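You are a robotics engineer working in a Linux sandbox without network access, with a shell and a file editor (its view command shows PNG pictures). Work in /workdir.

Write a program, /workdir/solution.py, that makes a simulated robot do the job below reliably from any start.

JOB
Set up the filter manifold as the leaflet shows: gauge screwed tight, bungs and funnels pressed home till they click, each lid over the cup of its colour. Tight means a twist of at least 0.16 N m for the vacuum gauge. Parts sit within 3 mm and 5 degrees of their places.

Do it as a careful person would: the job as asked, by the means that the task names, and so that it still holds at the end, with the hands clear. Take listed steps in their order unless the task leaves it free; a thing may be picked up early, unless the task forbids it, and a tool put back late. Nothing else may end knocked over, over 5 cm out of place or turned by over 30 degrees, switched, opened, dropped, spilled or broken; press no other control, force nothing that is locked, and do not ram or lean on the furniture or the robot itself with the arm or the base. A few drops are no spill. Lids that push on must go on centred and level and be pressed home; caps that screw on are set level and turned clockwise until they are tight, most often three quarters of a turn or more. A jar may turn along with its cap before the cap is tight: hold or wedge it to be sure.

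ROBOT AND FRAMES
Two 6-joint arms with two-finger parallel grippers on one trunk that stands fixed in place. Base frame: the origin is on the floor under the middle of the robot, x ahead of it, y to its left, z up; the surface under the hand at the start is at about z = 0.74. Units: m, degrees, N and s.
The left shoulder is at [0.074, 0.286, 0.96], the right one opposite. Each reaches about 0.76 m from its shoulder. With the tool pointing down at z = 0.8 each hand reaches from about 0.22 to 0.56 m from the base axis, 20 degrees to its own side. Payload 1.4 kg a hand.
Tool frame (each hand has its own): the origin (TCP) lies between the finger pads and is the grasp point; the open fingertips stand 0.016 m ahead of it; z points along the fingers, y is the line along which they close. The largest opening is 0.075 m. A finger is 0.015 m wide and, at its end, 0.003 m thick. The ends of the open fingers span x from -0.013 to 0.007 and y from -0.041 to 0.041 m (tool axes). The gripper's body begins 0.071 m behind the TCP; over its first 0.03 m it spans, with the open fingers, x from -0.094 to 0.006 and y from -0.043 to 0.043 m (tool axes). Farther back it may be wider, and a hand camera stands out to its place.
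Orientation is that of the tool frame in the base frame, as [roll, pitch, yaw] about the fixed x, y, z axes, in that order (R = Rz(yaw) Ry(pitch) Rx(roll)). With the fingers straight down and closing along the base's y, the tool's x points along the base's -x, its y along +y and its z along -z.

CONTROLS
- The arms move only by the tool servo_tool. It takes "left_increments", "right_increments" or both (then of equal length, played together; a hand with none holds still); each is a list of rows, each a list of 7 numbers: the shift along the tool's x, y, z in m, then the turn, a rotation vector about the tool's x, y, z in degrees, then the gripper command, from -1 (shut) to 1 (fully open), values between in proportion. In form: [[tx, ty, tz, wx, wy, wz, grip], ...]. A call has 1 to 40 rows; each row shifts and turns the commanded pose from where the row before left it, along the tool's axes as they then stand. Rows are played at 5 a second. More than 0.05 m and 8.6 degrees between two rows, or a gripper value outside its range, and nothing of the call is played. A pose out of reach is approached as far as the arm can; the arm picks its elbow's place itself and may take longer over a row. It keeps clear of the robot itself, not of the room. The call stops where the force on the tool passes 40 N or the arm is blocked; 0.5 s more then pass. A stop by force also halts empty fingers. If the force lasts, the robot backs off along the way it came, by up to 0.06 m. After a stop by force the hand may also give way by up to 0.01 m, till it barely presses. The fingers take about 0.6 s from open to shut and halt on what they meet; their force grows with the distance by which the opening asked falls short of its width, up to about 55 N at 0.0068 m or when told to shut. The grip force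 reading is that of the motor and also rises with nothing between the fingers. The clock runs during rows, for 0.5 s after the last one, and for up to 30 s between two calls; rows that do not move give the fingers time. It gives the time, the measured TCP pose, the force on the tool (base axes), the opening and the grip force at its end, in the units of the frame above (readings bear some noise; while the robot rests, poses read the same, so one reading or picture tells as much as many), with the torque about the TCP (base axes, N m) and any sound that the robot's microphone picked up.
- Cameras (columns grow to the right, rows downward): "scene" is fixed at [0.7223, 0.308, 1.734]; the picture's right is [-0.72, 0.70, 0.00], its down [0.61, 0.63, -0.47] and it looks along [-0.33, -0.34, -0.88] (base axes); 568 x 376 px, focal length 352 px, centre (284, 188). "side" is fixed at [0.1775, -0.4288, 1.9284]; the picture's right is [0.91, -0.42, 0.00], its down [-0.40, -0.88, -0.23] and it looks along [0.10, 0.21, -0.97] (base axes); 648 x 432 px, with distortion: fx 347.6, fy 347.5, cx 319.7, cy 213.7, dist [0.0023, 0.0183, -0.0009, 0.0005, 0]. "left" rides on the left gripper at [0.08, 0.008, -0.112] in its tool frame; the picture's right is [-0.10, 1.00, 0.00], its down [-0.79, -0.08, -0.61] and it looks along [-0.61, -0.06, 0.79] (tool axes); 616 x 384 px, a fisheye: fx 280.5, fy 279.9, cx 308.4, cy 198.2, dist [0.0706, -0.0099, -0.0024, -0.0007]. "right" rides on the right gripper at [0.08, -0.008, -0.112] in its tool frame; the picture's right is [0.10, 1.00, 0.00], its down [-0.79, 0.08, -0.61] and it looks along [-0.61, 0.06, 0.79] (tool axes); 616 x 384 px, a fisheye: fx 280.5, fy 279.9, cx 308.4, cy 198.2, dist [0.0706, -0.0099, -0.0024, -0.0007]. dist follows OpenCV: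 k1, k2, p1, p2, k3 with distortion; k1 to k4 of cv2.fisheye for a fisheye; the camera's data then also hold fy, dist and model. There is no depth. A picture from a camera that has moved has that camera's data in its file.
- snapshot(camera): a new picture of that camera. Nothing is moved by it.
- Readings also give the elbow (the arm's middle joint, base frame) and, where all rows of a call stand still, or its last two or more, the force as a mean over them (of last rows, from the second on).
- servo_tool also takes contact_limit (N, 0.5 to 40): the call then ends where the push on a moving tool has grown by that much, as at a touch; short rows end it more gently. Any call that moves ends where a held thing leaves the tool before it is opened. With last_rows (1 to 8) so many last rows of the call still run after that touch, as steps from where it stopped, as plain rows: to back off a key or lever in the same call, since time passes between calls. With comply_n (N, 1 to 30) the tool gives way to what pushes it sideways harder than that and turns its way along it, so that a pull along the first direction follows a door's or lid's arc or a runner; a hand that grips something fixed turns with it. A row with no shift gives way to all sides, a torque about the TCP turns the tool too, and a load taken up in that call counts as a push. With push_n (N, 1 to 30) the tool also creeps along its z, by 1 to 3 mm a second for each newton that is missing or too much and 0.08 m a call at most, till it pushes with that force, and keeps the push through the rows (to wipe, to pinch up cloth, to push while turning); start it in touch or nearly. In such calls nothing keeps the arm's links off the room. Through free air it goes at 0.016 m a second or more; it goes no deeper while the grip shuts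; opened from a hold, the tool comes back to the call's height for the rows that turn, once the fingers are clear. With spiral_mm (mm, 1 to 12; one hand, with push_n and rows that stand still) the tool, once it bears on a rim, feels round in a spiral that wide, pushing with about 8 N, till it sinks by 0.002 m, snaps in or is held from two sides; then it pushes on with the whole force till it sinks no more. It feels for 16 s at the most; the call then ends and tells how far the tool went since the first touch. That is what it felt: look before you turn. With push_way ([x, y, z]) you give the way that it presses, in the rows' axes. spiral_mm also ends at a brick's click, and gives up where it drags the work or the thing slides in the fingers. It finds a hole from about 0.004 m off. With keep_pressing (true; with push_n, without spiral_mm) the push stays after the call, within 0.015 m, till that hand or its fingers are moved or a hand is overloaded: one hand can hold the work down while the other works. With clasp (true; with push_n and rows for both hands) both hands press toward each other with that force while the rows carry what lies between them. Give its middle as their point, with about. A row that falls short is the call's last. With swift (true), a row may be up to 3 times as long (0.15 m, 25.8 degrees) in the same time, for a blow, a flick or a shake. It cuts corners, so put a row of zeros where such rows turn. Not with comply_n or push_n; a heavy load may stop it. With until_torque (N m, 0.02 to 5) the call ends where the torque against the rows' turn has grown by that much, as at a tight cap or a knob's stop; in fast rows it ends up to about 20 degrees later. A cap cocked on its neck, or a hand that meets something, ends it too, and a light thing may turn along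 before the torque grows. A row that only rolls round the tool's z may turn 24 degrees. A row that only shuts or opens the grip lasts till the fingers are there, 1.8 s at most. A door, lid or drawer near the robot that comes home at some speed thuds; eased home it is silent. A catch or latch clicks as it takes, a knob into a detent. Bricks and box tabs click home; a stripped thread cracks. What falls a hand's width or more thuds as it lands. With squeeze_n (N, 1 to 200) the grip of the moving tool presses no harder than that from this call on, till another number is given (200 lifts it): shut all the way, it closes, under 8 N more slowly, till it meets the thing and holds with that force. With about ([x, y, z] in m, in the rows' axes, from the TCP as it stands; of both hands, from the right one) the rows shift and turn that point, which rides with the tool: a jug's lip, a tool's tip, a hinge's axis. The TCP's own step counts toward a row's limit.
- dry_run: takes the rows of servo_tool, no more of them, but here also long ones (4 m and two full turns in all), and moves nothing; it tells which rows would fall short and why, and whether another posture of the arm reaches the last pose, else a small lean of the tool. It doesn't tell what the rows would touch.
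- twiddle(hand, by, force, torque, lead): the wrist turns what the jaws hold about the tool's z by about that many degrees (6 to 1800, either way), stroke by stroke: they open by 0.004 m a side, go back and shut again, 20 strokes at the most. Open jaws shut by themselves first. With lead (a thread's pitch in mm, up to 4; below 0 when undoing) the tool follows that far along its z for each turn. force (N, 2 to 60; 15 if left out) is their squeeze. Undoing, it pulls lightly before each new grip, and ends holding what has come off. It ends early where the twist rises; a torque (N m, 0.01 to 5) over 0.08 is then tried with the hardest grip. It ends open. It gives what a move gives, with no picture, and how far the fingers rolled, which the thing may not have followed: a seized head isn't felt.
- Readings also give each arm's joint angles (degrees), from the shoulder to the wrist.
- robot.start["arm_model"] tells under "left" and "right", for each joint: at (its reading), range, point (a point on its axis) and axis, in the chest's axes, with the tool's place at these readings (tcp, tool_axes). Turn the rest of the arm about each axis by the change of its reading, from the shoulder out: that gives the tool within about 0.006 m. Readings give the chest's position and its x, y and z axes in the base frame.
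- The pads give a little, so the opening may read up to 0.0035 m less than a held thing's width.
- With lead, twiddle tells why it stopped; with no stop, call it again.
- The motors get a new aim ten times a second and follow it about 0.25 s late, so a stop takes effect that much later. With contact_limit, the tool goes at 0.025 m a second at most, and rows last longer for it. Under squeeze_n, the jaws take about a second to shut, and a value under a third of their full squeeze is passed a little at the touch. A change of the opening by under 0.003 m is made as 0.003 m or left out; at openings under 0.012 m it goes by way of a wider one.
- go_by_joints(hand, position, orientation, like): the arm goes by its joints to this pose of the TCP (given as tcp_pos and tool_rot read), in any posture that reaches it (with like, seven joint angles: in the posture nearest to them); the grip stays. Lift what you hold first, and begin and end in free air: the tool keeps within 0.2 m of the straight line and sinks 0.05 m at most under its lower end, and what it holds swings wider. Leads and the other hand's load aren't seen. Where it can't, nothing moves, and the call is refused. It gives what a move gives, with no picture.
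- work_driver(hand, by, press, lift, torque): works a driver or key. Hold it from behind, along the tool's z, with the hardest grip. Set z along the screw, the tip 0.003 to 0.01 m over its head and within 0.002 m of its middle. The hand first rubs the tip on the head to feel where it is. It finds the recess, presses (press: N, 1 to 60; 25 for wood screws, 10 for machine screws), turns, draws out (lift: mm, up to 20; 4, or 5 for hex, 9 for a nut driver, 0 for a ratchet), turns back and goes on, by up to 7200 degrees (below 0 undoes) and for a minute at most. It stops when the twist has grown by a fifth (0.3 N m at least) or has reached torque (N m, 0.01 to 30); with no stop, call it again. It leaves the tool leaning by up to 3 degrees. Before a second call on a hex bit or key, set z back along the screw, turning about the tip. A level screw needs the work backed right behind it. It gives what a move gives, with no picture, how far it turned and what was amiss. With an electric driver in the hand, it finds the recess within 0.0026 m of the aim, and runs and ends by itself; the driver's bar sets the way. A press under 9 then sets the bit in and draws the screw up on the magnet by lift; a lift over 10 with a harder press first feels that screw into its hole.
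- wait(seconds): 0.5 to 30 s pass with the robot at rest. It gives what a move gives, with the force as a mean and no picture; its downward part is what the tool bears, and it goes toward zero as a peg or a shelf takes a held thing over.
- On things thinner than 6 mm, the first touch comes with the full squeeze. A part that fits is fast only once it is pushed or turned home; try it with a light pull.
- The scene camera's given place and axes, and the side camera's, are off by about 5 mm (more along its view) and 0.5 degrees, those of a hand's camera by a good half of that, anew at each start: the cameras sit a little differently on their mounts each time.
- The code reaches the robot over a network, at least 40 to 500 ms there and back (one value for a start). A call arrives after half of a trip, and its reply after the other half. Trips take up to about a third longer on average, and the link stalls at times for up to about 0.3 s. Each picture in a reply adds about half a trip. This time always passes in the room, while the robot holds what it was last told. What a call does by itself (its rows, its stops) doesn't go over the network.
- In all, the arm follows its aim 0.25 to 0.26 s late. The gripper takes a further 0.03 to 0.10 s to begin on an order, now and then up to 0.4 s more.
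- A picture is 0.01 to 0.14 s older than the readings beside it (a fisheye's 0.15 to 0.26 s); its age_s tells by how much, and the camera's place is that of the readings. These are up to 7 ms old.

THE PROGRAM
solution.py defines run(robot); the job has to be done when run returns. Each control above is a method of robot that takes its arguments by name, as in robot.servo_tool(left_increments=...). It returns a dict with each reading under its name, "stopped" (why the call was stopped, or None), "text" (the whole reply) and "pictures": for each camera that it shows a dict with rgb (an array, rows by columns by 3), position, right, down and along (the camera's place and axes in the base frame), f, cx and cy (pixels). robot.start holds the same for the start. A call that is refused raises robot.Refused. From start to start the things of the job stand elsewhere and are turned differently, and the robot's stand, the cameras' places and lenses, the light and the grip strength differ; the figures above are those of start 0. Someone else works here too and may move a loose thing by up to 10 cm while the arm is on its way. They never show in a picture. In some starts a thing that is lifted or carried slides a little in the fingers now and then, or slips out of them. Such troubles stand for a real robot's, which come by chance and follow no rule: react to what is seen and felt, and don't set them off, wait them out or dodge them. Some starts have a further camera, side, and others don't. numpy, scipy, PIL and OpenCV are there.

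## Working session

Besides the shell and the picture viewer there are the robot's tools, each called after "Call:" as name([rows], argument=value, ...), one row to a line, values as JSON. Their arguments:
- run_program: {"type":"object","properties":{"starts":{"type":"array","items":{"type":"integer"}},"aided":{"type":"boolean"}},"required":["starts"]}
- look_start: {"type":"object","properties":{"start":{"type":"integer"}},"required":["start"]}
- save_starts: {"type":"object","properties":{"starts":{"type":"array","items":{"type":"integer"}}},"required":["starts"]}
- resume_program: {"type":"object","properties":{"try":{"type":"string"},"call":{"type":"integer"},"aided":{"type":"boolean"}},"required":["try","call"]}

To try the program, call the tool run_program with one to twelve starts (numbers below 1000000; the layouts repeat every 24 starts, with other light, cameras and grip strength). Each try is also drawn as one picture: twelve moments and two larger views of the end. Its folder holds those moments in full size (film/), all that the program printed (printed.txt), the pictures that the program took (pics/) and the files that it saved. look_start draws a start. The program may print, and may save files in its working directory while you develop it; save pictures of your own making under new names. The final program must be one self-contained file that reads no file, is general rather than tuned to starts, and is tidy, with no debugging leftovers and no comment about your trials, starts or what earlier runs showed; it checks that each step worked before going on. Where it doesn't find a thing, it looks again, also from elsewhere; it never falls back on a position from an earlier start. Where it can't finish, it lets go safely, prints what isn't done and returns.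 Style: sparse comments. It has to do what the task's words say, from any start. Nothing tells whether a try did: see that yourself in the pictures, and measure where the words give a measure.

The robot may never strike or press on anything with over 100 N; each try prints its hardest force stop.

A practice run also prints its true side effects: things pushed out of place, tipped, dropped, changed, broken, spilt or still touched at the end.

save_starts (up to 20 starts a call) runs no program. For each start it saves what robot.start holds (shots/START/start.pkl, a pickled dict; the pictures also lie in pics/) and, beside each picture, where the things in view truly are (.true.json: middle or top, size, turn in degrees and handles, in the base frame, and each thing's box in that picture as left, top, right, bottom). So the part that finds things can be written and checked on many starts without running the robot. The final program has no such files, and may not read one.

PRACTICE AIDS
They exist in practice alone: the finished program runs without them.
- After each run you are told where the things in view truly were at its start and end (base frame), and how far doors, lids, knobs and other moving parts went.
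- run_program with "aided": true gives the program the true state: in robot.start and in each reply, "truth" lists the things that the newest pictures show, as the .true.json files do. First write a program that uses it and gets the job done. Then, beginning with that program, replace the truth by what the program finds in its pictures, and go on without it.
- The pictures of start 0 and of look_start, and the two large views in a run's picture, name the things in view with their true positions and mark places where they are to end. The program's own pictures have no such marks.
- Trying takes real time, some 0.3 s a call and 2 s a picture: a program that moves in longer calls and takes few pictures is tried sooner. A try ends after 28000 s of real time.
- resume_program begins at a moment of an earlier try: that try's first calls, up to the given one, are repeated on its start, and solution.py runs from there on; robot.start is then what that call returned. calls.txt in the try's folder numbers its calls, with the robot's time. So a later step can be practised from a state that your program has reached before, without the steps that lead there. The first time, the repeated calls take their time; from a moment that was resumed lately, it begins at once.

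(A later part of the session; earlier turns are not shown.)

```bash
cd /workdir; cat src/g_plan.py; cat dev/see.py
```

```text
# ---------------------------------------------------------------- keeping clear

def hand_balls():
    """Balls that fill the shut hand: place and radius, the room that each needs (mm), and its finger's side."""
    balls = []
    for z in (16, 10, 3, -6, -15, -25, -35, -45, -55, -64):
        low, high, thickness = (np.interp(z, FINGER[:, 0], column) for column in FINGER.T[1:])
        spots = [(x, thickness) for x in np.linspace(low, high, int((high - low) / 14) + 2)] + [(low, 0), (high, 0)]
        balls += [(x, side * y, z, 0, 2.5 - 0.06 * z, side) for x, y in spots for side in (-1, 1)]
    balls += [(*spot, 14, 7, 0) for spot in box((-84, -57, -31, -4), (-32, -11, 11, 32), (-78, -98))]
    balls += [(-44, 0, z, 33, 8, 0) for z in (-120, -145, -170, -190)]
    balls += [(x, 0, -128, 14, 5, 0) for x in (5, 28, 50, 70)] + [(92, y, -126, 22, 6, 0) for y in (-8, 8)]
    return np.array(balls) / [1000, 1000, 1000, 1000, 1000, 1]


BALLS = hand_balls()
# The forearm's and the wrist's balls, as shares of the last three joints' points and of the wrist motor's axis.
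LINKS = np.array([(1 - s, s, 0, 0) for s in np.linspace(0.3, 1, 7)]
                 + [(0, 0.5, 0.5, 0), (0, 0, 1, 0.035), (0, 0, 1, 0.075)])
RADII = np.r_[BALLS[:, 3], [0.044] * len(LINKS)]
NEEDS = np.r_[BALLS[:, 4], [0.008] * len(LINKS)]
HOVER = 0.07


def arm_balls(arm, q, gap):
    p, R, joints, axes = arm.chain(q)
    local = BALLS[:, :3] + np.multiply.outer(gap, BALLS[:, 5:] * Y / 2)
    links = LINKS @ np.concatenate([joints[:, 2:5], SIDE[arm.hand] * axes[:, 4:5]], 1)
    return np.concatenate([p[:, None] + local @ R.transpose(0, 2, 1), links], 1)


def clearance(points, bodies, reach, floor=TABLE - 0.003):
    """How far each point is from the floor and from the bodies; right up to the given reach."""
    least = (points[..., 2] - floor).ravel()
    reach, spots = np.broadcast_to(reach, points.shape[:-1]).ravel(), points.reshape(-1, 3)
    low, high = np.float32(spots.T - reach).copy(), np.float32(spots.T + reach).copy()
    for body in bodies:
        corners = np.float32(body.corners)[:, :, None]
        near = np.nonzero(np.all((high > corners.min(0)) & (low < corners.max(0)), 0))[0]
        if len(near):
            least[near] = np.minimum(least[near], body.distance(spots[near]))
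    return least.reshape(points.shape[:-1])


def slack(arm, q, bodies, floor=TABLE - 0.003, gap=None):
    """For each posture, the room that the arm and its load have to spare."""
    points, sizes = arm_balls(arm, q, arm.gap if gap is None else gap), RADII + NEEDS
    if arm.held:
        p, R = arm.fk(q)
        points = np.concatenate([points, p[:, None] + arm.held.corners[::2] @ R.transpose(0, 2, 1)], 1)
        sizes = np.r_[sizes, np.zeros(points.shape[1] - len(sizes))]
    return np.min(clearance(points, [TRUNK, *bodies], sizes + 0.03, floor) - sizes, 1)


def raised(arm, q):
    """Postures above and behind the given one, the nearest first."""
    p, R = arm.fk(q)
    lift, back = np.array([(z, r) for z in (0, 0.04, 0.08, 0.13, 0.19, 0.26) for r in (0, 0.07, 0.16)]).T[:, :, None]
    shifts = lift * Z - back * unit(flat(p - shoulder(arm.hand)))
    postures = [arm.reach(p + shift, R, 4) for shift in sorted(shifts, key=norm)]
    low, high = limits(arm.zero)
    return np.clip(postures, low + [2, 2, 28, 2, 2, 2], high - 2)


def find_path(arm, goal, bodies):
    """Postures that lead to the goal, well above the bench except near both ends."""
    start = arm.joints
    ends = arm.fk(np.array([start, goal]))[0]
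    given = np.minimum(slack(arm, np.array([start, goal]), bodies), 0.004) - 0.003

    def free(q):
        away = norm(arm.fk(q)[0][:, None] - ends)
        floor = TABLE - 0.003 + np.clip(0.4 * away.min(1, keepdims=True) - 0.01, 0, 0.06)
        return slack(arm, q, bodies, floor) > np.minimum((given + 0.2 * away).min(1), 0.02)

    nodes = np.vstack([raised(arm, q) for q in (start, (start + goal) / 2, goal)])
    nodes = np.vstack([start, goal, nodes[free(nodes)]])
    marks = arm_balls(arm, nodes, arm.gap)[:, ::12]
    lengths = norm(marks[:, None] - marks).max(2) + 0.01
    checked = set()
    while True:
        total, onward = dijkstra(lengths, indices=1, return_predecessors=True)
        if np.isinf(total[0]):
            raise Trouble("no free way for the arm")
        path = [0]
        while path[-1] != 1:
            path.append(onward[path[-1]])
        legs = set(zip(path, path[1:])) - checked
        if not legs:
            return nodes[path[1:]]
        for a, b in legs:
            if free(np.linspace(nodes[a], nodes[b], int(lengths[a, b] / 0.012) + 2)).all():
                checked.add((a, b))
            else:
                lengths[a, b] = lengths[b, a] = 0


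# ---------------------------------------------------------------- choosing grasps

# Where each kind can be held: width, height of the fingers' lowest point and depth in the fingers (mm),
# the tool's roll and a cost. Rolled by 90 degrees, the fingers reach farthest and pinch a support's near edge.
GRIPS = {"gauge": [(48, 16, 4, 0, 0), (48, 17, 9, 0, 1)],
         "bung": [(38, 18.5, 11, 0, 0), (27, 1, 11, 0, 1)],
         "support": [(54, 35, 7, 0, 0), (54, 39, 10, 0, 0.6), (54, 38, 7, -15, 1), (54, 38, 7, 15, 1),
                     (25, 33, 26, 90, 3)],
         "disc": [(40, 1.5, 12, 0, 0)],
         "funnel": [(55.5, 45, 0, 0, 0), (55.5, 30, 0, 0, 0.1), (55.5, 58, 8, 0, 0.4), (55.5, 4, 0, 0, 1)],
         "lid": [(17.5, 13, 8, 0, 0), (58, 2, 10, 0, 1)]}
HOP = 1.5
STROKE_STEP = 6


class Grasps:
    """Tool poses in a part's frame: one row for each grip and lean, one column for each heading."""

    def __init__(self, kind):
        width, floor, depth, roll, self.cost, lean = np.transpose(
            [(*grip, lean) for grip in GRIPS[kind] for lean in range(-180, 180, 6)
             if grip[3] < 90 or 66 <= abs(lean) <= 78])
        height = floor + (16 - depth) * abs(np.cos(np.radians(lean))) + 6 * abs(np.sin(np.radians(lean)))
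        self.width, self.slant = width / 1000, np.where(roll < 90, 0.7, 1)[:, None]
        self.R = tool(np.arange(0, 360, 12), lean[:, None]) @ turn(2, roll[:, None])
        self.p = (height[:, None, None] * Z - depth[:, None, None] * self.R[..., 2]) / 1000


GRASPS = {kind: Grasps(kind) for kind in GRIPS}


def opening(width, R):
    """The gap that leaves room round a part; the hand's height is least certain."""
    return np.minimum(width + 0.014 + 0.012 * R[..., 2, 1] ** 2, OPEN)


def way_out(p, R):
    """The way along which open fingers come free: upward, and away from the robot's beam."""
    up = Z + X * np.clip((0.22 - p[..., :1]) / 0.04, 0, 1)
    return unit(up - R[..., 1] * np.sum(up * R[..., 1], -1, keepdims=True))


def posture_costs(arm, p, R, rise=0.0, slant=0.7):
    """How awkward each tool pose is for the arm; infinite where it is out of reach."""
    q, margin = arm.ik(p, R)
    above, spare = arm.ik(p + rise * Z, R)
    margin = np.min([margin, spare, above[..., 3] + 80], 0)
    cost = (0.4 * (angle(R[..., 2], -Z) / 45) ** 2 + 3 * R[..., 2, 1] ** 2 + 0.1 * (q[..., 5] / 100) ** 2
            + 0.2 * (q[..., 4] / 60 - 1.5) ** 2 + 0.3 * np.maximum(1 - margin / 6, 0) ** 2)
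    return np.where((margin > 1) & (R[..., 2, 2] < 0.2) & (abs(R[..., 2, 1]) < slant), cost, np.inf)


def room_costs(arm, p, R, gap, body, others, blindness=1):
    """How cramped the hand is at each pose round the body, and on its way there."""
    balls, way = arm_balls(arm, arm.ik(p, R)[0], gap), way_out(p, R)[:, None]
    others, room = [TRUNK, *around(others, body.p, 0.3)], np.full(len(p), 3.0)
    for lift in np.linspace(0, HOVER, 4):
        alive = room > 1
        spare = clearance(balls[alive] + lift * way[alive], others, RADII + 3 * NEEDS) - RADII
        room[alive] = np.minimum(room[alive], np.min(spare / NEEDS, 1, initial=3))
    room[clearance(balls, [body], 0.002).min(1) < 0.001] = 0
    blind = clearance(np.linspace(p + R @ arm.mount[0], body.middle, 10)[1:-2], others, 0.002).min(0) < 0.001
    return np.where(room > 1, (3 - room) ** 2 / 2 + blindness * blind, np.inf)


def view_costs(arm, p, R, point):
    """How far beyond the near edge of the hand's picture the point lies at each tool pose."""
    seen = (np.einsum("...i,...ij", point - p, R) - arm.mount[0]) @ arm.mount[1]
    return 0.4 * np.maximum(np.degrees(np.arctan2(-seen[..., 1], seen[..., 2])) - 35, 0)


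class Stop:
    """A part at one pose, with each arm's best way to hold it there by each grasp."""

    def __init__(self, arms, body, others, rise=0.0, watched=()):
        self.arms, self.body, self.grasps = arms, body, GRASPS[body.kind]
        frame = turn(2, heading(body.axis)) @ turn(1, angle(body.axis, Z))
        self.p, self.R = body.p + self.grasps.p @ frame.T, frame @ self.grasps.R
        costs = np.full((len(arms), *self.p.shape[:2]), np.inf)
        for arm, cost in zip(arms, costs):
            least = posture_costs(arm, self.p, self.R, rise, self.grasps.slant)
            least += sum(view_costs(arm, self.p, self.R, point) for point in watched)
            rank = least.argsort(1).argsort(1)
            for first, last in ((0, 1), (1, 5), (5, 99)):
                todo = np.nonzero((rank >= first) & (rank < last) & (least < cost.min(1, keepdims=True) - 0.05))
                gaps = opening(self.grasps.width[todo[0]], self.R[todo])
                cost[todo] = least[todo] + room_costs(arm, self.p[todo], self.R[todo], gaps, body, others)
        self.costs, self.headings = costs.min(2) + self.grasps.cost / 2, costs.argmin(2)

    def hold(self, choice):
        """Arm, width and tool pose for an index into the costs."""
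        hand, grasp = np.unravel_index(choice, self.costs.shape)
        pose = grasp, self.headings[hand, grasp]
        return self.arms[hand], self.grasps.width[grasp], self.p[pose], self.R[pose]


def longest_stroke(arms, body, grip_at, gap, others):
    """The arm and the tool frames that turn an upright part farthest clockwise in one grasp."""
    strokes = []
    for arm, lean in ((arm, lean) for arm in arms for lean in (0, 12, 24, 36)):
        R = tool(heading(body.p - shoulder(arm.hand)) + np.arange(108, -109, -STROKE_STEP), lean)
        p = np.tile(body.p + grip_at, (len(R), 1))
        bad = np.isinf(posture_costs(arm, p, R)) | (room_costs(arm, p, R, gap, body, others, blindness=0) > 0.3)
        for run in np.split(np.arange(len(R)), np.nonzero(bad)[0]):
            strokes.append((np.sum(~bad[run]) / (1 + lean / 8), arm, R[run[~bad[run]]]))
    _, arm, frames = max(strokes, key=lambda stroke: stroke[0])
    if len(frames) < 6:
        raise Trouble(f"no room to turn the {body.kind}")
    return arm, frames


def free_spots(bench, others, count):
    """Roomy spots on the table, within both arms' reach where possible."""
    spots = BENCH[::3, ::3].reshape(-1, 3)
    inside = -np.max(spots[:, :2] @ bench.area.equations[:, :2].T + bench.area.equations[:, 2], 1)
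    spots = spots[(inside > -0.01) & (spots[:, 0] > 0.25)]
    room = np.minimum(clearance(spots + 0.03 * Z, others, 0.1, 0), 0.09)
    reaches = np.array([norm(flat(spots - shoulder(hand))) for hand in SIDE])
    worth = np.where(room > 0.05, room - 0.3 * np.maximum(reaches.max(0), 0.5) - np.maximum(reaches.min(0), 0.42), -9)
    chosen = []
    while len(chosen) < count and worth.max() > -9:
        chosen.append(spots[worth.argmax()])
        worth[norm(spots - chosen[-1]) < 0.06] = -9
    return chosen


def best_route(start, relays, goal, direct=True):
    """The cost and the stops of the cheapest way to carry a part, with a new grasp at each stop."""
    stops = [start, *relays, goal]
    costs = np.array([stop.costs.ravel() for stop in stops])
    links = np.nan_to_num(np.min(costs[:, None] + costs, 2) + HOP, posinf=0)
    links[-1, 0] *= direct
    total, onward = dijkstra(links, indices=len(stops) - 1, return_predecessors=True)
    route = [0]
    while onward[route[-1]] >= 0:
        route.append(onward[route[-1]])
    return total[0], [stops[i] for i in route]


def find_drag(arms, part, others):
    """The arm, the tool pose and the shift by which a fingertip draws a part toward a spot within grasp."""
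    arm = min(arms, key=lambda arm: norm(part.p - shoulder(arm.hand)))
    bearing = heading(part.p - shoulder(arm.hand))
    yaw, pitch, roll = np.reshape(np.meshgrid(range(-18, 19, 6), range(30, 76, 3), [60, 84, 102]), (3, -1))
    R = np.concatenate([tool(bearing + yaw, pitch) @ turn(2, side * roll) for side in (-1, 1)])
    heights = part.corners[:, 2]
    p = part.corners[heights > heights.max() - 0.001].mean(0) - R @ FINGERTIP
    reaching = np.minimum(*(arm.ik(p + lift * Z, R)[1] for lift in (-0.006, 0.03))) > 2
    p, R = p[reaching], R[reaching]
    for length in (0.05, 0.08, 0.11, 0.14) if len(p) else ():
        for veer in (0, 20, -20, 40, -40, 60, -60):
            steps = np.linspace(0, -length * turn(2, bearing + veer)[:, 0], 8)
            if (clearance(part.middle + steps[2:], others, 0.06, 0).min() > part.shape.size + 0.006
                    and Stop(arms, part.at(part.p + steps[-2]), others).costs.min() < HOP):
                room = np.minimum.accumulate([np.where(margin > 1, slack(arm, q, others, gap=0), -1)
                                              for q, margin in (arm.ik(p + step, R) for step in steps)])
                last = np.sum(room.max(1) > 0) - 1
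                if last > 1:
                    best = np.argmax(np.minimum(room[last], 0.005) - 0.001 * R[:, 2, 2])
                    return arm, p[best], R[best], steps[last]
    return None


def table_poses(bench, part, tilt, count):
    """The part at this tilt on so many free spots, and the bodies to keep clear of."""
    others = without(bench.bodies, part) + [bench.slot(*place) for place in PLACES if place not in bench.seated]
    return [(resting(part.kind, spot, tilt, yaw, part.colour), others)
            for spot in free_spots(bench, others, count) for yaw in range(0, 360, 30 if tilt % 180 else 360)]


def relay_poses(bench, part):
    """Where a part is set down for a new grasp: upright, or else lying."""
    lying = [tilt for tilt in RESTS[part.kind] if tilt % 180]
    return table_poses(bench, part, 0, 6), table_poses(bench, part, lying[0], 3)


def find_route(bench, start, goal, direct=True):
    """The direct way if it is easy, else one by way of the table."""
    relays = []
    cost, route = best_route(start, relays, goal, direct)
    for enough, poses in zip((2 * HOP + 0.3, 3 * HOP + 1), relay_poses(bench, start.body)):
        if cost > enough:
            relays += [Stop(start.arms, *pose) for pose in poses]
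            cost, route = best_route(start, relays, goal, direct)
    return cost, route


def find_turn(bench, start):
    """A stop on the table with an overturned part as near to upright as one grasp can bring it."""
    for tilt in range(15, 181, 15) if np.isfinite(start.costs.min()) else ():
        stops = [Stop(start.arms, *pose) for pose in table_poses(bench, start.body, tilt, 2)]
        costs = [np.min(start.costs + stop.costs) for stop in stops]
        if np.isfinite(costs).any():
            return stops[np.argmin(costs)]
    return None


def find_rests(bench, arm):
    """Poses on the table that the held part can be given, each with the tool's frame; the easiest first."""
    rests = []
    for pose, others in sum(relay_poses(bench, arm.held), []):
        R = pose.R @ turn(2, np.arange(0, 360, 12)) @ arm.held.R.T
        p = pose.p - R @ arm.held.p
        costs = posture_costs(arm, p, R, slant=1) + room_costs(arm, p, R, opening(arm.gap, R), pose, others)
        if np.isfinite(costs.min()):
            rests.append((costs.min() + HOP * (1 - pose.axis[2]), pose, R[costs.argmin()]))
    return [rest[1:] for rest in sorted(rests, key=lambda rest: rest[0])]
from lib import *
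ims=[];labs=[]
for spec in sys.argv[3:]:
    run,ns=spec.split(':'); C=calls(run)
    for n in map(int,ns.split(',')):
        while C[n][0]!='snapshot': n+=1
        ims.append(pic(C[n])['rgb'][::-1,::-1,::-1].copy()); labs.append(str(n))
mont(ims,'../view/a.png',int(sys.argv[1]),float(sys.argv[2]),labs)
```

```bash
cd /workdir; python - <<'E'
import cv2,numpy as np
ims=[cv2.imread(f'runs/033_start112/fit_{n}.jpg') for n in ['442_sight','444_sight','455_sight','466_sight','476_sight','491_inspect']]
print([i.shape for i in ims])
h=min(i.shape[0] for i in ims); w=min(i.shape[1] for i in ims)
ims=[cv2.resize(i,(w,h)) for i in ims]
m=np.vstack([np.hstack(ims[:3]),np.hstack(ims[3:])])
s=min(1,1700/m.shape[1])
cv2.imwrite('view/b.png',cv2.resize(m,None,fx=s,fy=s))
E
cd dev; python see.py 3 0.9 033_start112:439,442,444,455,476,491; sed -n '484,494p' ../runs/033_start112/calls.txt | cut -c1-200
```

```text
[(640, 640, 3), (640, 640, 3), (640, 640, 3), (640, 640, 3), (640, 640, 3), (640, 640, 3)]
484 723.5 s servo_tool
485 724.9 s servo_tool
486 726.2 s servo_tool
487 727.4 s servo_tool
488 729.2 s servo_tool
489 735.1 s servo_tool
490 737.7 s servo_tool
491 737.7 s snapshot
492 740.6 s servo_tool
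493 742.2 s servo_tool
494 743.6 s servo_tool
```

View /workdir/view/a.png

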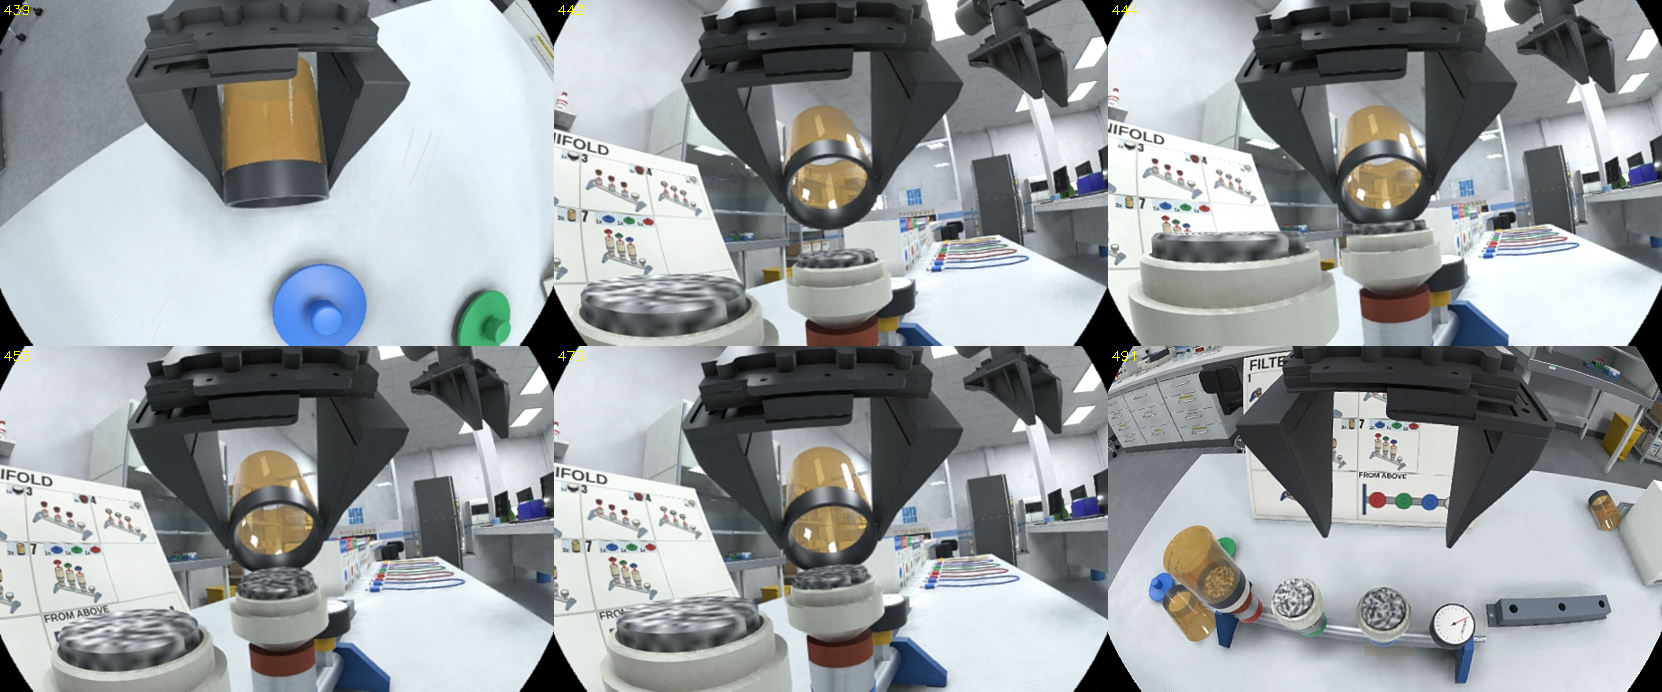

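View /workdir/view/b.png

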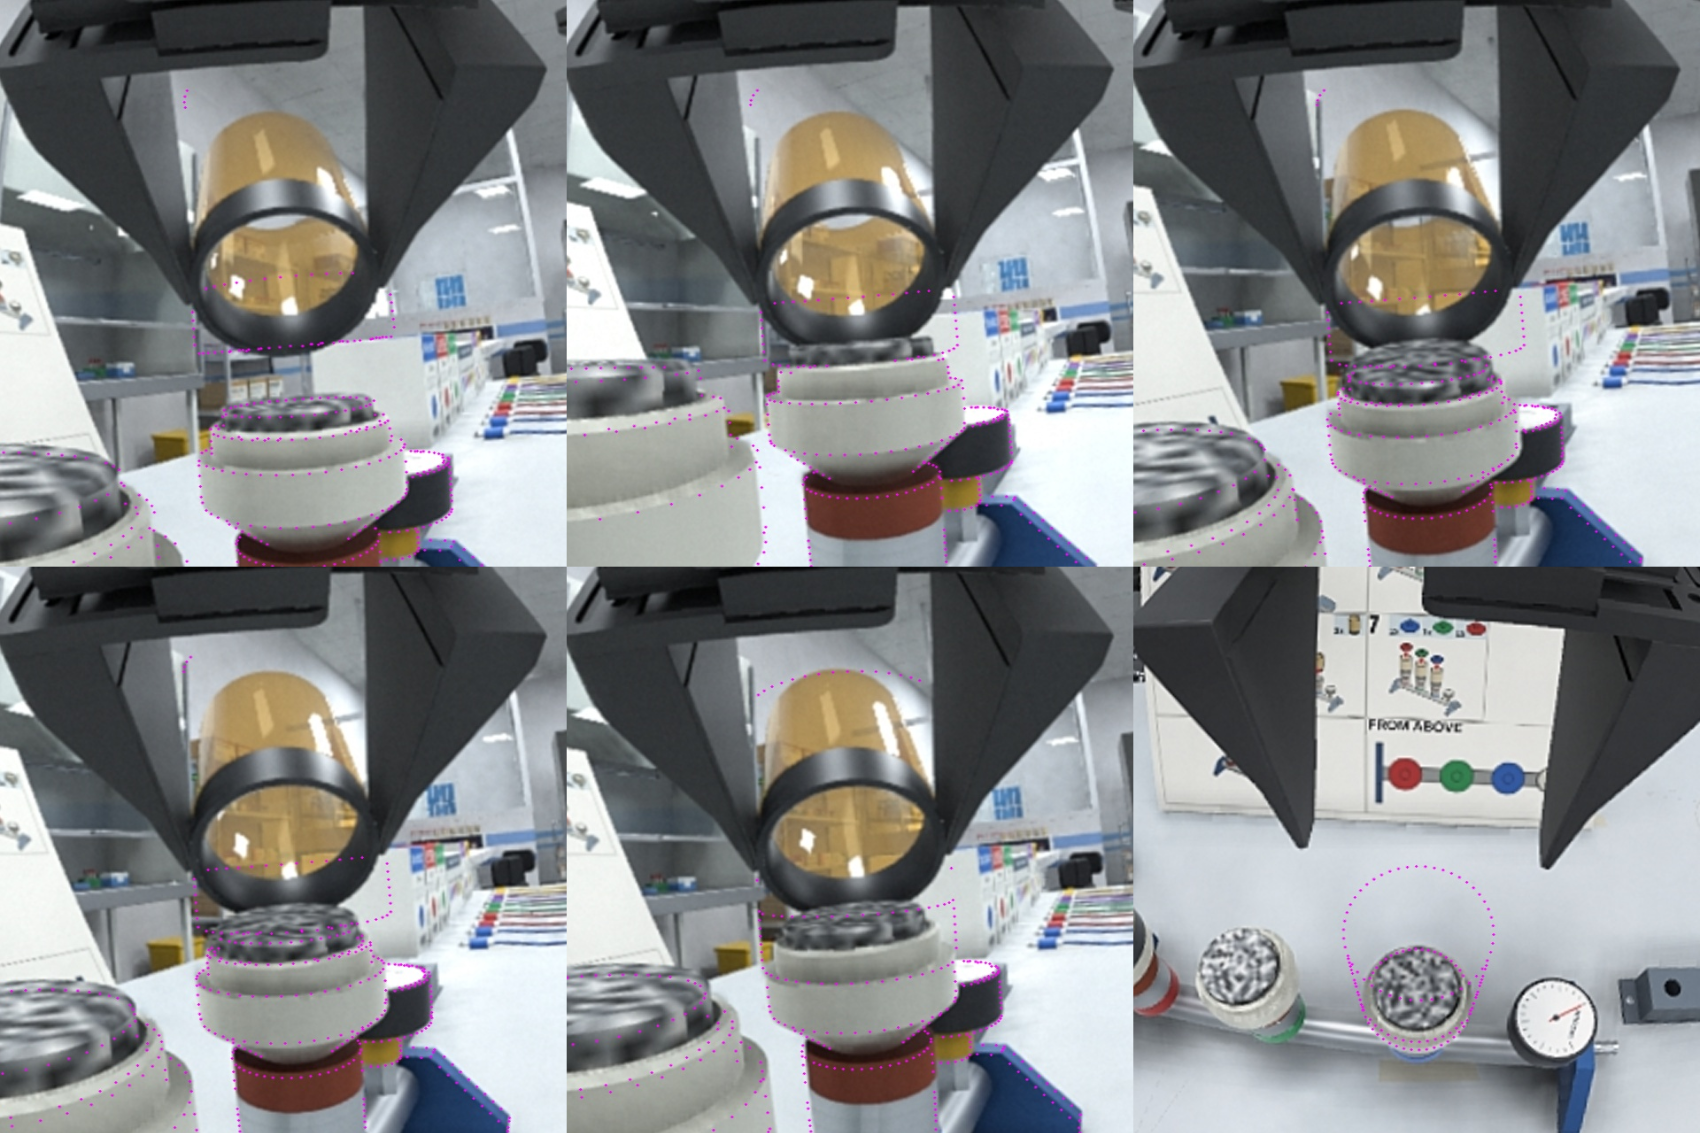

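```bash
cd /workdir; cat dev/hook.py; cat dev/replay.py; cat dev/lib.py; cat dev/rec.py; cat dev/mkr.sh
```

```text
# dev hooks
import traceback, os
cv2.setNumThreads(1)
RB=None; JOB=None
def mm(x): return ' '.join('%.1f'%(1e3*k) for k in np.ravel(x))
def L(*a): log('%d %.0f'%(RB.n,RB.last['time']),*a)
def tr(kind,p):
    T=[t for t in RB.truth or [] if kind in t['name'] and (kind=='lid' or 'lid' not in t['name'])]
    t=min(T,key=lambda t:norm(t['centre']-p),default=None)
    return t if t and (kind=='manifold' or norm(t['centre']-p)<.04) else None
def rel(b):
    """true minus believed place of b, relative to the manifold, in the frame along/across the view"""
    t,m,M=tr(b.kind,b.middle),tr('manifold',b.p),JOB.bench.manifold
    if not(t and m): return ''
    e=M.R@(turn(2,m['yaw']).T@np.subtract(t['centre'],m['centre'])-(b.middle-M.middle)@M.R); p,R=JOB.arm.pose
    return 'ERR '+mm(e@turn(2,heading(b.p-p-R@JOB.arm.mount[0])))+' tilt %s'%t['tilt']
def show(view,bodies,tag):
    im=cv2.resize(view.rgb[...,::-1],None,fx=2,fy=2,interpolation=cv2.INTER_CUBIC)
    for b in bodies:
        for u in Outline(view,[b],without(bodies,b)).pixels: cv2.circle(im,tuple(((u*2+.5)*16).round().astype(int).tolist()),14,(255,0,255),-1,cv2.LINE_AA,4)
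    cv2.imwrite('fit_%03d_%s.jpg'%(RB.n,tag),im[20:660,300:940][::-1,::-1])
def wrap(cls,name,before=None,after=None):
    f=getattr(cls,name)
    def g(*a,**k):
        s=before(*a,**k) if before else None
        r=f(*a,**k)
        if after: after(r,s,*a,**k)
        return r
    setattr(cls,name,g)
def state(a): p,R=a.pose; return 'p %s F %s M %s gap %.1f %s'%(mm(p),a.reply[a.hand+'_ft_force'],a.reply[a.hand+'_moment'],a.gap*1e3,a.reply.get('heard') or '')
def desc(b): return '%s %s at %s tilt %.0f'%(b.colour or '',b.kind,mm(b.middle),angle(b.axis,Z))
def hd(s,c): a,w,p,R=s.hold(c); q=a.ik(p,R)[0]; return 'pitch %.0f roll %.0f cost %.1f'%(angle(R[:,2],-Z),q[5],s.costs.flat[c])
def a_choose(c,s,j,costs):
    if getattr(j,'pend',None): a,b,place=j.pend; j.pend=None; b_carry(j,a,b,place,c)
wrap(Job,'choose',None,a_choose)
def b_carry(j,a,b,place,c): L('CARRY',a.hold(c)[0].hand,desc(a.body),hd(a,c),'->',place or desc(b.body),hd(b,c),'grip',GRIPS[a.body.kind][c%a.costs.shape[1]//60],'cpu %.0f'%_time.process_time())
wrap(Job,'carry',lambda j,a,b,place=None:setattr(j,'pend',(a,b,place)))
wrap(Job,'drag',lambda j,b,*a:(L('DRAG',desc(b),mm(a[-1])),setattr(RB,'task',(RB.n,b.kind,b.middle,None))))
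wrap(Job,'withdraw',lambda j:j.arm.held is None and L('  withdraw',state(j.arm)))
wrap(Trouble,'__init__',lambda s,m:L('TROUBLE',m,state(JOB.arm)))
wrap(Job,'survey',None,lambda r,s,j:(L('SURVEY',r.missing(),'q %.2f'%r.manifold.quality,[b.kind for b in r.fixed]),pickle.dump(([(a.errors,a.mount,a.white) for a in j.arms]),open('cal.pkl','wb'))))
wrap(Job,'search',lambda j:(L('SEARCH',j.bench.missing()),list(j.bench.loose))[1],lambda r,s,j:L(' found',*[desc(b) for b in without(j.bench.loose,*s)],j.bench.missing()))
wrap(Bench,'refit',None,lambda r,s,B,w,b:((sys._getframe(2).f_code.co_name=='find' or r.quality<.4) and L('  refit',b.kind,mm(r.middle-b.middle),'q %.2f'%r.quality),r.quality<.4 and show(w,[r],'refit')))
def rel2(b,sl,pl):
    t,m,M=tr(b.kind,b.middle),tr('manifold',b.p),JOB.bench.manifold
    if m: RB.tm=m
    m=RB.__dict__.get('tm')
    if not(t and m): return ''
    e=M.R@(turn(2,m['yaw']).T@np.subtract(t['centre'],m['centre'])-(JOB.bench.slot(*pl).middle-M.middle)@M.R)-(b.middle-sl.middle); p,R=JOB.arm.pose
    return 'ERR '+mm(e@turn(2,heading(b.p-p-R@JOB.arm.mount[0])))+' tilt %s'%t['tilt']
def a_sight(r,s,B,w,pl,cov):
    RB.slot=r
    if cov: L('  sight',mm(r.p-s),'q %.2f'%r.quality,rel2(cov[0],r,pl)); show(w,[b.at(b.p+r.p-B.slot(*pl).p) for b in B.assembly]+cov,'sight')
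wrap(Bench,'sight',lambda B,w,pl,c:B.slot(*pl).p,a_sight)
wrap(Arm,'check_load',lambda a,w:a.load,lambda r,s,a,w:norm(r.p-s.p)>1e-6 and L('  SLID',mm((r.middle-s.middle)@a.pose[1]),'turn %.1f'%angle(r.axis,s.axis)))
wrap(Arm,'press',None,lambda r,s,a,f,t:L('  press',f,state(a),'above '+mm(a.load.p[2]-RB.slot.p[2]) if a.held and 'slot' in RB.__dict__ else ''))
wrap(Arm,'settle',lambda *a:RB.n,lambda r,s,a,p,R,w=.0008:norm((a.pose[0]-p)*[1,1,.6])>w and L('  settle',RB.n-s,'left',mm(a.pose[0]-p)))
wrap(Job,'grasp',None,lambda r,s,j,*a:L('  shut',state(j.arm)))
def a_servo(r,s,a,rows,**k):
    if 'until_torque' in k: L('  stroke',r,'q6 %.0f'%a.joints[5],state(a))
    if 'reach' in a.reply['text']: L('  REACH',[l for l in a.reply['text'].splitlines() if 'reach' in l][0][-110:],a.read_joints().round())
    if a.reply.get('heard') and 'push_n' not in k: L('  HEARD',a.reply['heard'])
wrap(Arm,'servo',None,a_servo)
def a_inspect(r,s,B,w,pl):
    b,sl,ok=r; b=b or sl.at(sl.p); L(' INSPECT' if sys._getframe(2).f_code.co_name=='secure' else '  inspect',pl,ok,mm((b.middle-sl.middle)@turn(2,heading(b.p-w.p))),'tilt %.1f q %.2f'%(angle(b.axis,Z),b.quality),'true',rel2(sl,sl,pl)); show(w,[b],'inspect')
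wrap(Bench,'inspect',None,a_inspect)
import sys
LOOKS_F=open('looks.pkl','wb')
def a_look(w,s,a):
    B=JOB.bench; d=lambda b:b and (b.kind,b.p.copy(),b.R.copy(),b.colour)
    pickle.dump(dict(n=RB.n,by=sys._getframe(2).f_code.co_name,hand=a.hand,pose=a.pose,gap=a.gap,held=d(a.held),manifold=d(B.manifold),loose=[d(b) for b in B.loose],seated=list(B.seated),done=list(B.done),task=getattr(RB,'__dict__').get('task')),LOOKS_F); LOOKS_F.flush()
wrap(Arm,'look',None,a_look)
wrap(Job,'carry',lambda j,a,b,place=None:setattr(RB,'task',(RB.n,a.body.kind,a.body.middle,place)))
wrap(Job,'secure',lambda j,place:setattr(RB,'task',(RB.n,place[0],None,place)))
wrap(Job,'survey',None,lambda r,s,j:pickle.dump(([(b.kind,b.p,b.R,b.shape.__dict__) for b in r.fixed],r.area),open('fixed.pkl','wb')))
RUN=run
def run(robot):
    global RB
    RB=Rec(robot); wrap(Job,'__init__',lambda j,r:globals().update(JOB=j))
    try: RUN(RB); L('DONE cpu %.0f'%_time.process_time(),JOB.undone())
    except Exception: L('FAILED',traceback.format_exc()); print('failed')
from lib import *
cv2.setNumThreads(1)
def mm(x): return ' '.join('%5.1f'%(1e3*k) for k in np.ravel(x))
class Replay:
    def __init__(s,run):
        s.run=run; s.C=calls(run); d=f'/workdir/runs/{run}/'; s.looks=[]; f=open(d+'looks.pkl','rb')
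        while True:
            try: s.looks.append(pickle.load(f))
            except EOFError: break
        it=iter([c for c in s.C if c[0]=='snapshot'])
        rb=type('R',(),dict(start=s.C[0][2],snapshot=lambda s,camera:{'pictures':{camera:pic(next(it))}}))()
        s.arms={h:Arm(rb,h) for h in SIDE}
        for a,k in zip(s.arms.values(),pickle.load(open(d+'cal.pkl','rb'))): a.errors,a.mount,a.white=k
        F,s.area=pickle.load(open(d+'fixed.pkl','rb')); s.fixed=[]
        for kind,p,R,sh in F: S=Shape.__new__(Shape); S.__dict__=sh; s.fixed.append(Body(kind,p,R,shape=S))
        s.home=s.looks[0]['manifold'] if s.looks else None
    def at(s,L,home=True):
        if isinstance(L,int): L=[l for l in s.looks if l['n']==L][0]
        a=s.arms[L['hand']]; a.reply=next(c[2] for c in s.C[L['n']::-1] if c[0]!='snapshot'); a.held=L['held'] and Body(*L['held'])
        w=a.view_of(pic(s.C[L['n']])); w.cover(Body('hand',*a.pose,shape=gripper(a.gap)))
        B=Bench.__new__(Bench); B.fixed,B.area=s.fixed,s.area; B.manifold=Body(*(s.home if home else L['manifold'])); B.loose=[Body(*b) for b in L['loose']]; B.seated,B.done=list(L['seated']),list(L['done']); B.doubted=[]; B.astray=False
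        s.truth=s.C[L['n']][2].get('truth') or []
        s.tm=next((t for c in s.C[L['n']::-1] for t in c[2].get('truth') or [] if 'manifold' in t['name']),None)
        return a,w,B
    def tr(s,kind,p):
        t=min((t for t in s.truth if kind_of(t)==kind),key=lambda t:norm(t['centre']-p),default=None)
        return t if t and norm(t['centre']-p)<.05 else None
    def true_slot(s,B,place):
        M=B.manifold; return s.tm['centre']+turn(2,s.tm['yaw'])@((B.slot(*place).middle-M.middle)@M.R)
import glob,sys,pickle,time,os
sys.path.insert(0,'/workdir/dev')
from mont import mont
for _f in sorted(glob.glob('/workdir/src/*.py')): exec(compile(open(_f).read(),_f,'exec'))
np.set_printoptions(precision=4,suppress=True,linewidth=200)
def draw(view,bodies,others=(),size=400,pad=12,pts=None):
    o=Outline(view,bodies,others); u=o.pixels if len(o.pixels) else view.project(np.array([b.middle for b in bodies]))
    lo=u.min(0)-pad; hi=u.max(0)+pad; c=(lo+hi)/2; w=max((hi-lo).max(),40); s=size/w
    M=np.array([[s,0,size/2-s*c[0]],[0,s,size/2-s*c[1]]]); im=cv2.warpAffine(view.rgb,M,(size,size),flags=cv2.INTER_CUBIC)[...,::-1].copy()
    if len(o.pixels):
        off,wt=o.match(1.5)
        for p,f,k in zip(o.pixels,off,wt): cv2.circle(im,tuple(((M@[*p,1])*16).round().astype(int).tolist()),18,(0,255,0) if abs(f)<.8 and k>.15 else (255,0,255),-1,cv2.LINE_AA,4)
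    return im[::-1,::-1].copy() if view.fisheye else im
def calls(run):
    out=[]; f=open(f'/workdir/runs/{run}/calls.pkl','rb')
    while True:
        try: out.append(pickle.load(f))
        except EOFError: break
    files=sorted((x for x in glob.glob(f'/workdir/runs/{run}/pics/*.png') if not os.path.basename(x).startswith('000')),key=lambda x:int(os.path.basename(x).split('_')[0]))
    snaps=[c for c in out if c[0]=='snapshot']
    for c,x in zip(snaps,files): c[2]['pictures'][c[1]['camera']]['file']=x
    return out
def pic(c):
    p=dict(c[2]['pictures'][c[1]['camera']]); p['rgb']=cv2.imread(p['file'])[...,::-1].copy(); return p
def survey(run,n=20):
    C=calls(run); snaps=[c for c in C if c[0]=='snapshot']; it=iter(snaps)
    rb=type('R',(),dict(start=C[0][2],snapshot=lambda s,camera:{'pictures':{camera:pic(next(it))}}))()
    arms={h:Arm(rb,h) for h in SIDE}; views=[]; last=C[0][2]
    for c in C[3:]:
        if c[0]=='snapshot':
            a=arms[c[1]['camera']]; a.reply=last; views.append(a.view_of(pic(c)))
            if len(views)==n: break
        else: last=c[2]
    for a in arms.values(): a.find_mount([v for v in views if v.arm is a]); a.reply=last
    T={}
    for c in [C[0]]+snaps[:n+2]:
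        for t in c[2].get('truth') or []:
            if not any(k[0]==t['name'] and norm(np.subtract(k[1],t['centre']))<.01 for k in T): T[t['name'],tuple(t['centre'])]=t
    return list(arms.values()),views,list(T.values())
def views_of(run,cal='009_start0'):
    C=calls(run); snaps=[c for c in C if c[0]=='snapshot']; it=iter(snaps)
    rb=type('R',(),dict(start=C[0][2],snapshot=lambda s,camera:{'pictures':{camera:pic(next(it))}}))()
    arms={h:Arm(rb,h) for h in SIDE}; K=pickle.load(open(f'/workdir/dev/cal_{cal}.pkl','rb'))[0]; V={}; last=C[0][2]
    for a in arms.values(): a.errors,a.mount,a.white=K[a.hand]
    for n,c in enumerate(C):
        if c[0]=='snapshot':
            a=arms[c[1]['camera']]; a.reply=last; w=V[n]=a.view_of(pic(c)); w.cover(Body("hand",*a.pose,shape=gripper(a.gap))); w.tcp=a.pose
        elif 'time' in c[2]: last=c[2]
    return V
import json
def things(s):
    T={}
    for f in glob.glob(f'/workdir/shots/{s}/pics/*.true.json'):
        for t in json.load(open(f))['things']: T[(t['name'],tuple(t.get('centre',t.get('top'))))]=t
    return [T[k] for k in sorted(T)]
def run_of(s): return '0%d_start%d'%(15+s//12,24+s)
def calibrated(s):
    arms,views,T=survey(run_of(s),21); K,plays,marks=pickle.load(open(f'/workdir/dev/cal/{s}.pkl','rb'))
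    for a in arms: a.errors,a.mount,a.white=K[a.hand]
    for w,p in zip(views,plays): w.play=p; w.arm.place_view(w)
    return arms,views,marks
def kind_of(t): return [k for k in ('lid','manifold','gauge','bung','support','disc','funnel') if k in t['name']][0]


import pickle, time as _time
LOG=open('log.txt','w'); v=np.array
np.set_printoptions(precision=4,suppress=True,linewidth=200)
def log(*a): print(*a,file=LOG,flush=True)
class Rec:
    def __init__(s,robot): s.r=robot;s.Refused=robot.Refused;s.start=s.last=robot.start;s.n=0;s.f=open('calls.pkl','wb');s.truth=robot.start.get('truth');s.put('start',{},robot.start)
    def put(s,n,k,r):
        r=dict(r); r['pictures']={c:{a:b for a,b in p.items() if a!='rgb'} for c,p in (r.get('pictures') or {}).items()}
        pickle.dump((n,k,r),s.f); s.f.flush()
    def __getattr__(s,n):
        def f(**k):
            s.n+=1
            r=getattr(s.r,n)(**k)
            if 'time' in r: s.last=r
            if n=='snapshot': s.truth=r.get('truth')
            s.put(n,k,r)
            return r
        return f
# mkr.sh RUN call until_done
cat /workdir/dev/resume.py > /workdir/dev/r1.py
cat >> /workdir/dev/r1.py <<F
def run(robot):
    j=resumed(robot,'$1',$2); j.begun={k for k,i in j.bench.done}
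    for _ in range(${4:-8}):
        try: j.step(j.undone()[0][0])
        except Trouble:
            j.setbacks+=1
            with contextlib.suppress(Trouble): j.let_go()
        if len(j.bench.done)>=$3: break
    L('DONE',j.undone())
F
sh /workdir/build.sh dev/r1.py
```

```bash
cd /workdir; grep -h "CARRY" runs/03[0-3]*/printed.txt | grep funnel | sed 's/.*grip //; s/ cpu.*//' | sort | uniq -c; grep -A14 "grip (55.5, 4," runs/0[23]*/printed.txt | grep -E "CARRY|SLID|TROUBLE" | cut -c1-220; cat src/c_view.py | sed -n '60,232p'
```

```text
    def painted(self, paint, points):
        if self.paints is None:
            self.paints = classify(self.rgb, self.arm.white)
        return sample(self.paints, self.project(points), cv2.INTER_NEAREST) >> PAINTS.index(paint) & 1

    def edge_strength(self, pixels, normals, grain, how):
        """Gradients across and along the edges, in units of the noise; bright grain is filled in first."""
        size = np.array(self.free.shape[::-1])
        low = np.clip(pixels.min((0, 1)) - 6 - grain, 0, size - 8).astype(int)
        high = np.clip(pixels.max((0, 1)) + 7 + grain, low + 8, size).astype(int)
        patch = self.rgb[low[1]:high[1], low[0]:high[0]]
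        if grain:
            kernel = cv2.getStructuringElement(cv2.MORPH_ELLIPSE, (grain, grain))
            patch = cv2.morphologyEx(patch, cv2.MORPH_OPEN, kernel)
        gx, gy = (sample(g, pixels - low, how) for g in slopes(patch))
        nx, ny = (normals / self.noise).astype(np.float32).T[:, :, None, None]
        return [np.sqrt(np.einsum("ijk,ijk->ij", g, g)) for g in (gx * nx + gy * ny, gy * nx - gx * ny)]


def slopes(rgb):
    """Gradients of brightness and of two colour differences."""
    mix = np.float32([[0.33, 0.34, 0.33], [0.8, -0.8, 0], [-0.5, -0.5, 1.0]])
    image = cv2.GaussianBlur(cv2.transform(rgb.astype(np.float32), mix), (0, 0), 0.7)
    return cv2.Scharr(image, -1, 1, 0, scale=1 / 32), cv2.Scharr(image, -1, 0, 1, scale=1 / 32)


def classify(rgb, table):
    """One bit for each of the paints, with the table's colour taken as white."""
    image = (rgb / table).astype(np.float32)
    hue, tint, light = cv2.split(cv2.cvtColor(cv2.GaussianBlur(image, (0, 0), 1), cv2.COLOR_RGB2HSV))

    def hued(low, high, least, most=1.0):
        return ((hue - low) % 360 < high - low) & (tint > least) & (tint <= most) & (light > 0.15)

    corners = cv2.cornerMinEigenVal(image.mean(2), 5) > 0.035 ** 2
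    black, white = (light < 0.42) & (tint < 0.4), (light > 0.6) & (tint < 0.1)
    patches = cv2.connectedComponents(np.uint8(light > 0.75 * cv2.dilate(light, np.ones((7, 7)))), connectivity=4)[1]
    enclosed = (np.bincount(patches.ravel()) < 8000)[patches]
    masks = [hued(-18, 6.5, 0.3), hued(115, 165, 0.22), hued(203, 235, 0.36), hued(6.5, 21, 0.3), hued(22, 46, 0.3),
             hued(22, 65, 0.055, 0.22) & (light > 0.5), black, white, corners & (tint < 0.12) & (light > 0.25),
             hued(190, 240, 0.07, 0.36) & (light < 0.9), black | white & enclosed]
    return sum(mask.astype(np.uint16) << bit for bit, mask in enumerate(masks))


def sample(image, pixels, how=cv2.INTER_LINEAR):
    shape = pixels.shape[:-1] + image.shape[2:]
    if pixels.size == 0:
        return np.zeros(shape, image.dtype)
    table = pixels.astype(np.float32).reshape(len(pixels) if pixels.ndim > 2 else 1, -1, 2)
    return cv2.remap(image, table, None, how).reshape(shape)


class Outline:
    """The edge points of some bodies that a view shows; they move as one rigid thing."""

    def __init__(self, view, bodies, others=(), solid=True):
        self.view = view
        points, tangents = (np.concatenate(a) for a in zip(*(b.edges(view.p) for b in bodies)))
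        seen = np.ones(len(points), bool)
        if solid:
            for body in bodies:
                seen[seen] = ~body.hides(points[seen], view.p, -0.0004)
            # Rings that are seen edge-on would count many times over.
            cells = view.project(points[seen]) * norm(view.p - bodies[0].middle) // 0.5 @ [1, 1e4]
            seen[seen] = np.isin(np.arange(len(cells)), np.unique(cells, return_index=True)[1])
        self.possible = max(seen.sum(), 1)
        seen[seen] = view.shows(points[seen])
        for body in others:
            seen[seen] = ~body.hides(points[seen], view.p, 0.0012)
        self.grain = 2 * round(0.85 / norm(view.p - bodies[0].p)) + 1 if bodies[0].kind == "disc" else 0
        self.points, self.tangents = points[seen], tangents[seen]
        self.pixels = view.project(self.points)
        along = unit(view.project(self.points + 1e-4 * self.tangents) - self.pixels)
        self.normals = along[:, ::-1] * [1, -1]

    def scores(self, shifts):
        """How well the outline lies on edges after each shift in space."""
        pick = slice(None, None, len(self.points) // 130 + 1)
        pixels = self.view.project(self.points[pick, None] + shifts)
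        across, along = self.view.edge_strength(pixels, self.normals[pick], self.grain, cv2.INTER_LINEAR)
        strength = np.maximum(across - along, 0)
        return np.mean(strength / (strength + 5), 0)

    def match(self, reach):
        """Offsets along the normals to the likeliest edges, with a weight for each."""
        steps = np.arange(-reach - 0.5, reach + 0.6, 0.5)
        pixels = self.pixels[:, None] + steps[:, None] * self.normals[:, None]
        across, along = self.view.edge_strength(pixels, self.normals, self.grain, cv2.INTER_CUBIC)
        before, here, after = across[:, :-2], across[:, 1:-1], across[:, 2:]
        strength = np.maximum(here - along[:, 1:-1] - 0.7, 0) * ((here > before) & (here >= after))
        strength = strength / (strength + 3)
        best = np.argmax(strength * np.exp(-(steps[1:-1] / reach) ** 2), 1)
        a, b, c, weight = (v[np.arange(len(best)), best] for v in (before, here, after, strength))
        return steps[best + 1] + np.clip(0.25 * (c - a) / (2 * b - a - c + 1e-6), -0.25, 0.25), weight

    def jacobian(self, pivot):
        """Change of the offsets with a shift and with a turn about the pivot."""
        moved = self.view.project(self.points[:, None] + 1e-5 * np.eye(3)) - self.pixels[:, None]
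        shift = np.einsum("nij,nj->ni", moved, self.normals) / 1e-5
        return np.concatenate([shift, np.cross(self.points - pivot, shift)], 1)

    def equations(self, reach):
        offsets, weights = self.match(reach)
        return offsets, weights / (1 + (2.5 * offsets / reach) ** 2)


def grid(reach, step):
    steps = np.arange(-round(reach / step), round(reach / step) + 1) * step
    return np.stack(np.meshgrid(steps, steps, [0.0]), -1).reshape(-1, 3)


def outlines(views, bodies, others=(), solid=True):
    found = [Outline(view, bodies, others, solid) for view in views]
    return [outline for outline in found if len(outline.points) > 12]


def agreement(views, bodies, others, shifts, solid=True):
    """How well the bodies lie on edges after each of the shifts."""
    found = outlines(views, bodies, others, solid)
    shares = np.array([len(o.points) / o.possible for o in found])
    return shares @ np.reshape([o.scores(shifts) for o in found], (-1, len(shifts))) / (shares.sum() + 0.15)


def slide(views, bodies, others, shifts, solid=True):
    """Gives the bodies the best of the shifts and returns its score."""
    scores = agreement(views, bodies, others, shifts, solid)
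    for body in bodies:
        body.move(shifts[np.argmax(scores - 1e-6 * norm(shifts))])
    return scores.max()


def fit(views, bodies, others, spread, frame=np.eye(3), pivot=None, solid=True, shifts=None):
    """Moves the bodies as one onto their edges and returns the share of edge points that agree.

    The spread tells how far they may be off: mm along the frame's axes, then degrees about them.
    """
    basis = np.kron(np.eye(2), frame) * np.multiply(spread, np.repeat([0.001, np.radians(1)], 3))
    pivot, start, quality = bodies[0].middle if pivot is None else pivot, bodies[0].p, 0.0
    if shifts is not None:
        slide(views, bodies, others, shifts, solid)
    pivot, total = pivot + bodies[0].p - start, np.linalg.pinv(basis)[:, :3] @ (bodies[0].p - start)
    for reach in (3, 3, 2, 1.5, 1.5):
        found = outlines(views, bodies, others, solid)
        if not found:
            return 0.0
        offsets, weights = (np.concatenate(a) for a in zip(*(o.equations(reach) for o in found)))
        J = np.concatenate([o.jacobian(pivot) for o in found]) @ basis
        step = np.linalg.solve((J.T * weights) @ J + np.eye(6), (J.T * weights) @ offsets - total)
        total += step
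        shift, rotation = (basis @ step).reshape(2, 3)
        for body in bodies:
            body.move(shift, spin(rotation), pivot)
        pivot = pivot + shift
        quality = np.mean((np.abs(offsets) < 0.9) & (weights > 0.12))
    return quality


def across(view, point, reach, depths):
    """Shifts that carry a point across the picture with little change of its height, at each depth."""
    ray = unit(point - view.p)
    plane = grid(reach, max(0.001, reach / 13)) @ align(Z, -ray * [1, 1, 4]).T
    return np.reshape(plane + np.outer(depths, ray)[:, None], (-1, 3))


def locate(view, guesses, others, reach, spread, frame=np.eye(3)):
    """The best fit that begins at one of the guesses, or a little nearer or farther; the first is favoured."""
    fits = []
    for guess in guesses:
        for depth in DEPTHS:
            body = guess.at(guess.p)
            body.quality = fit([view], [body], others, spread, frame, shifts=across(view, body.middle, reach, [depth]))
            fits.append(body)
    return max(fits, key=lambda body: body.quality + 0.04 * (body is fits[0]))
```

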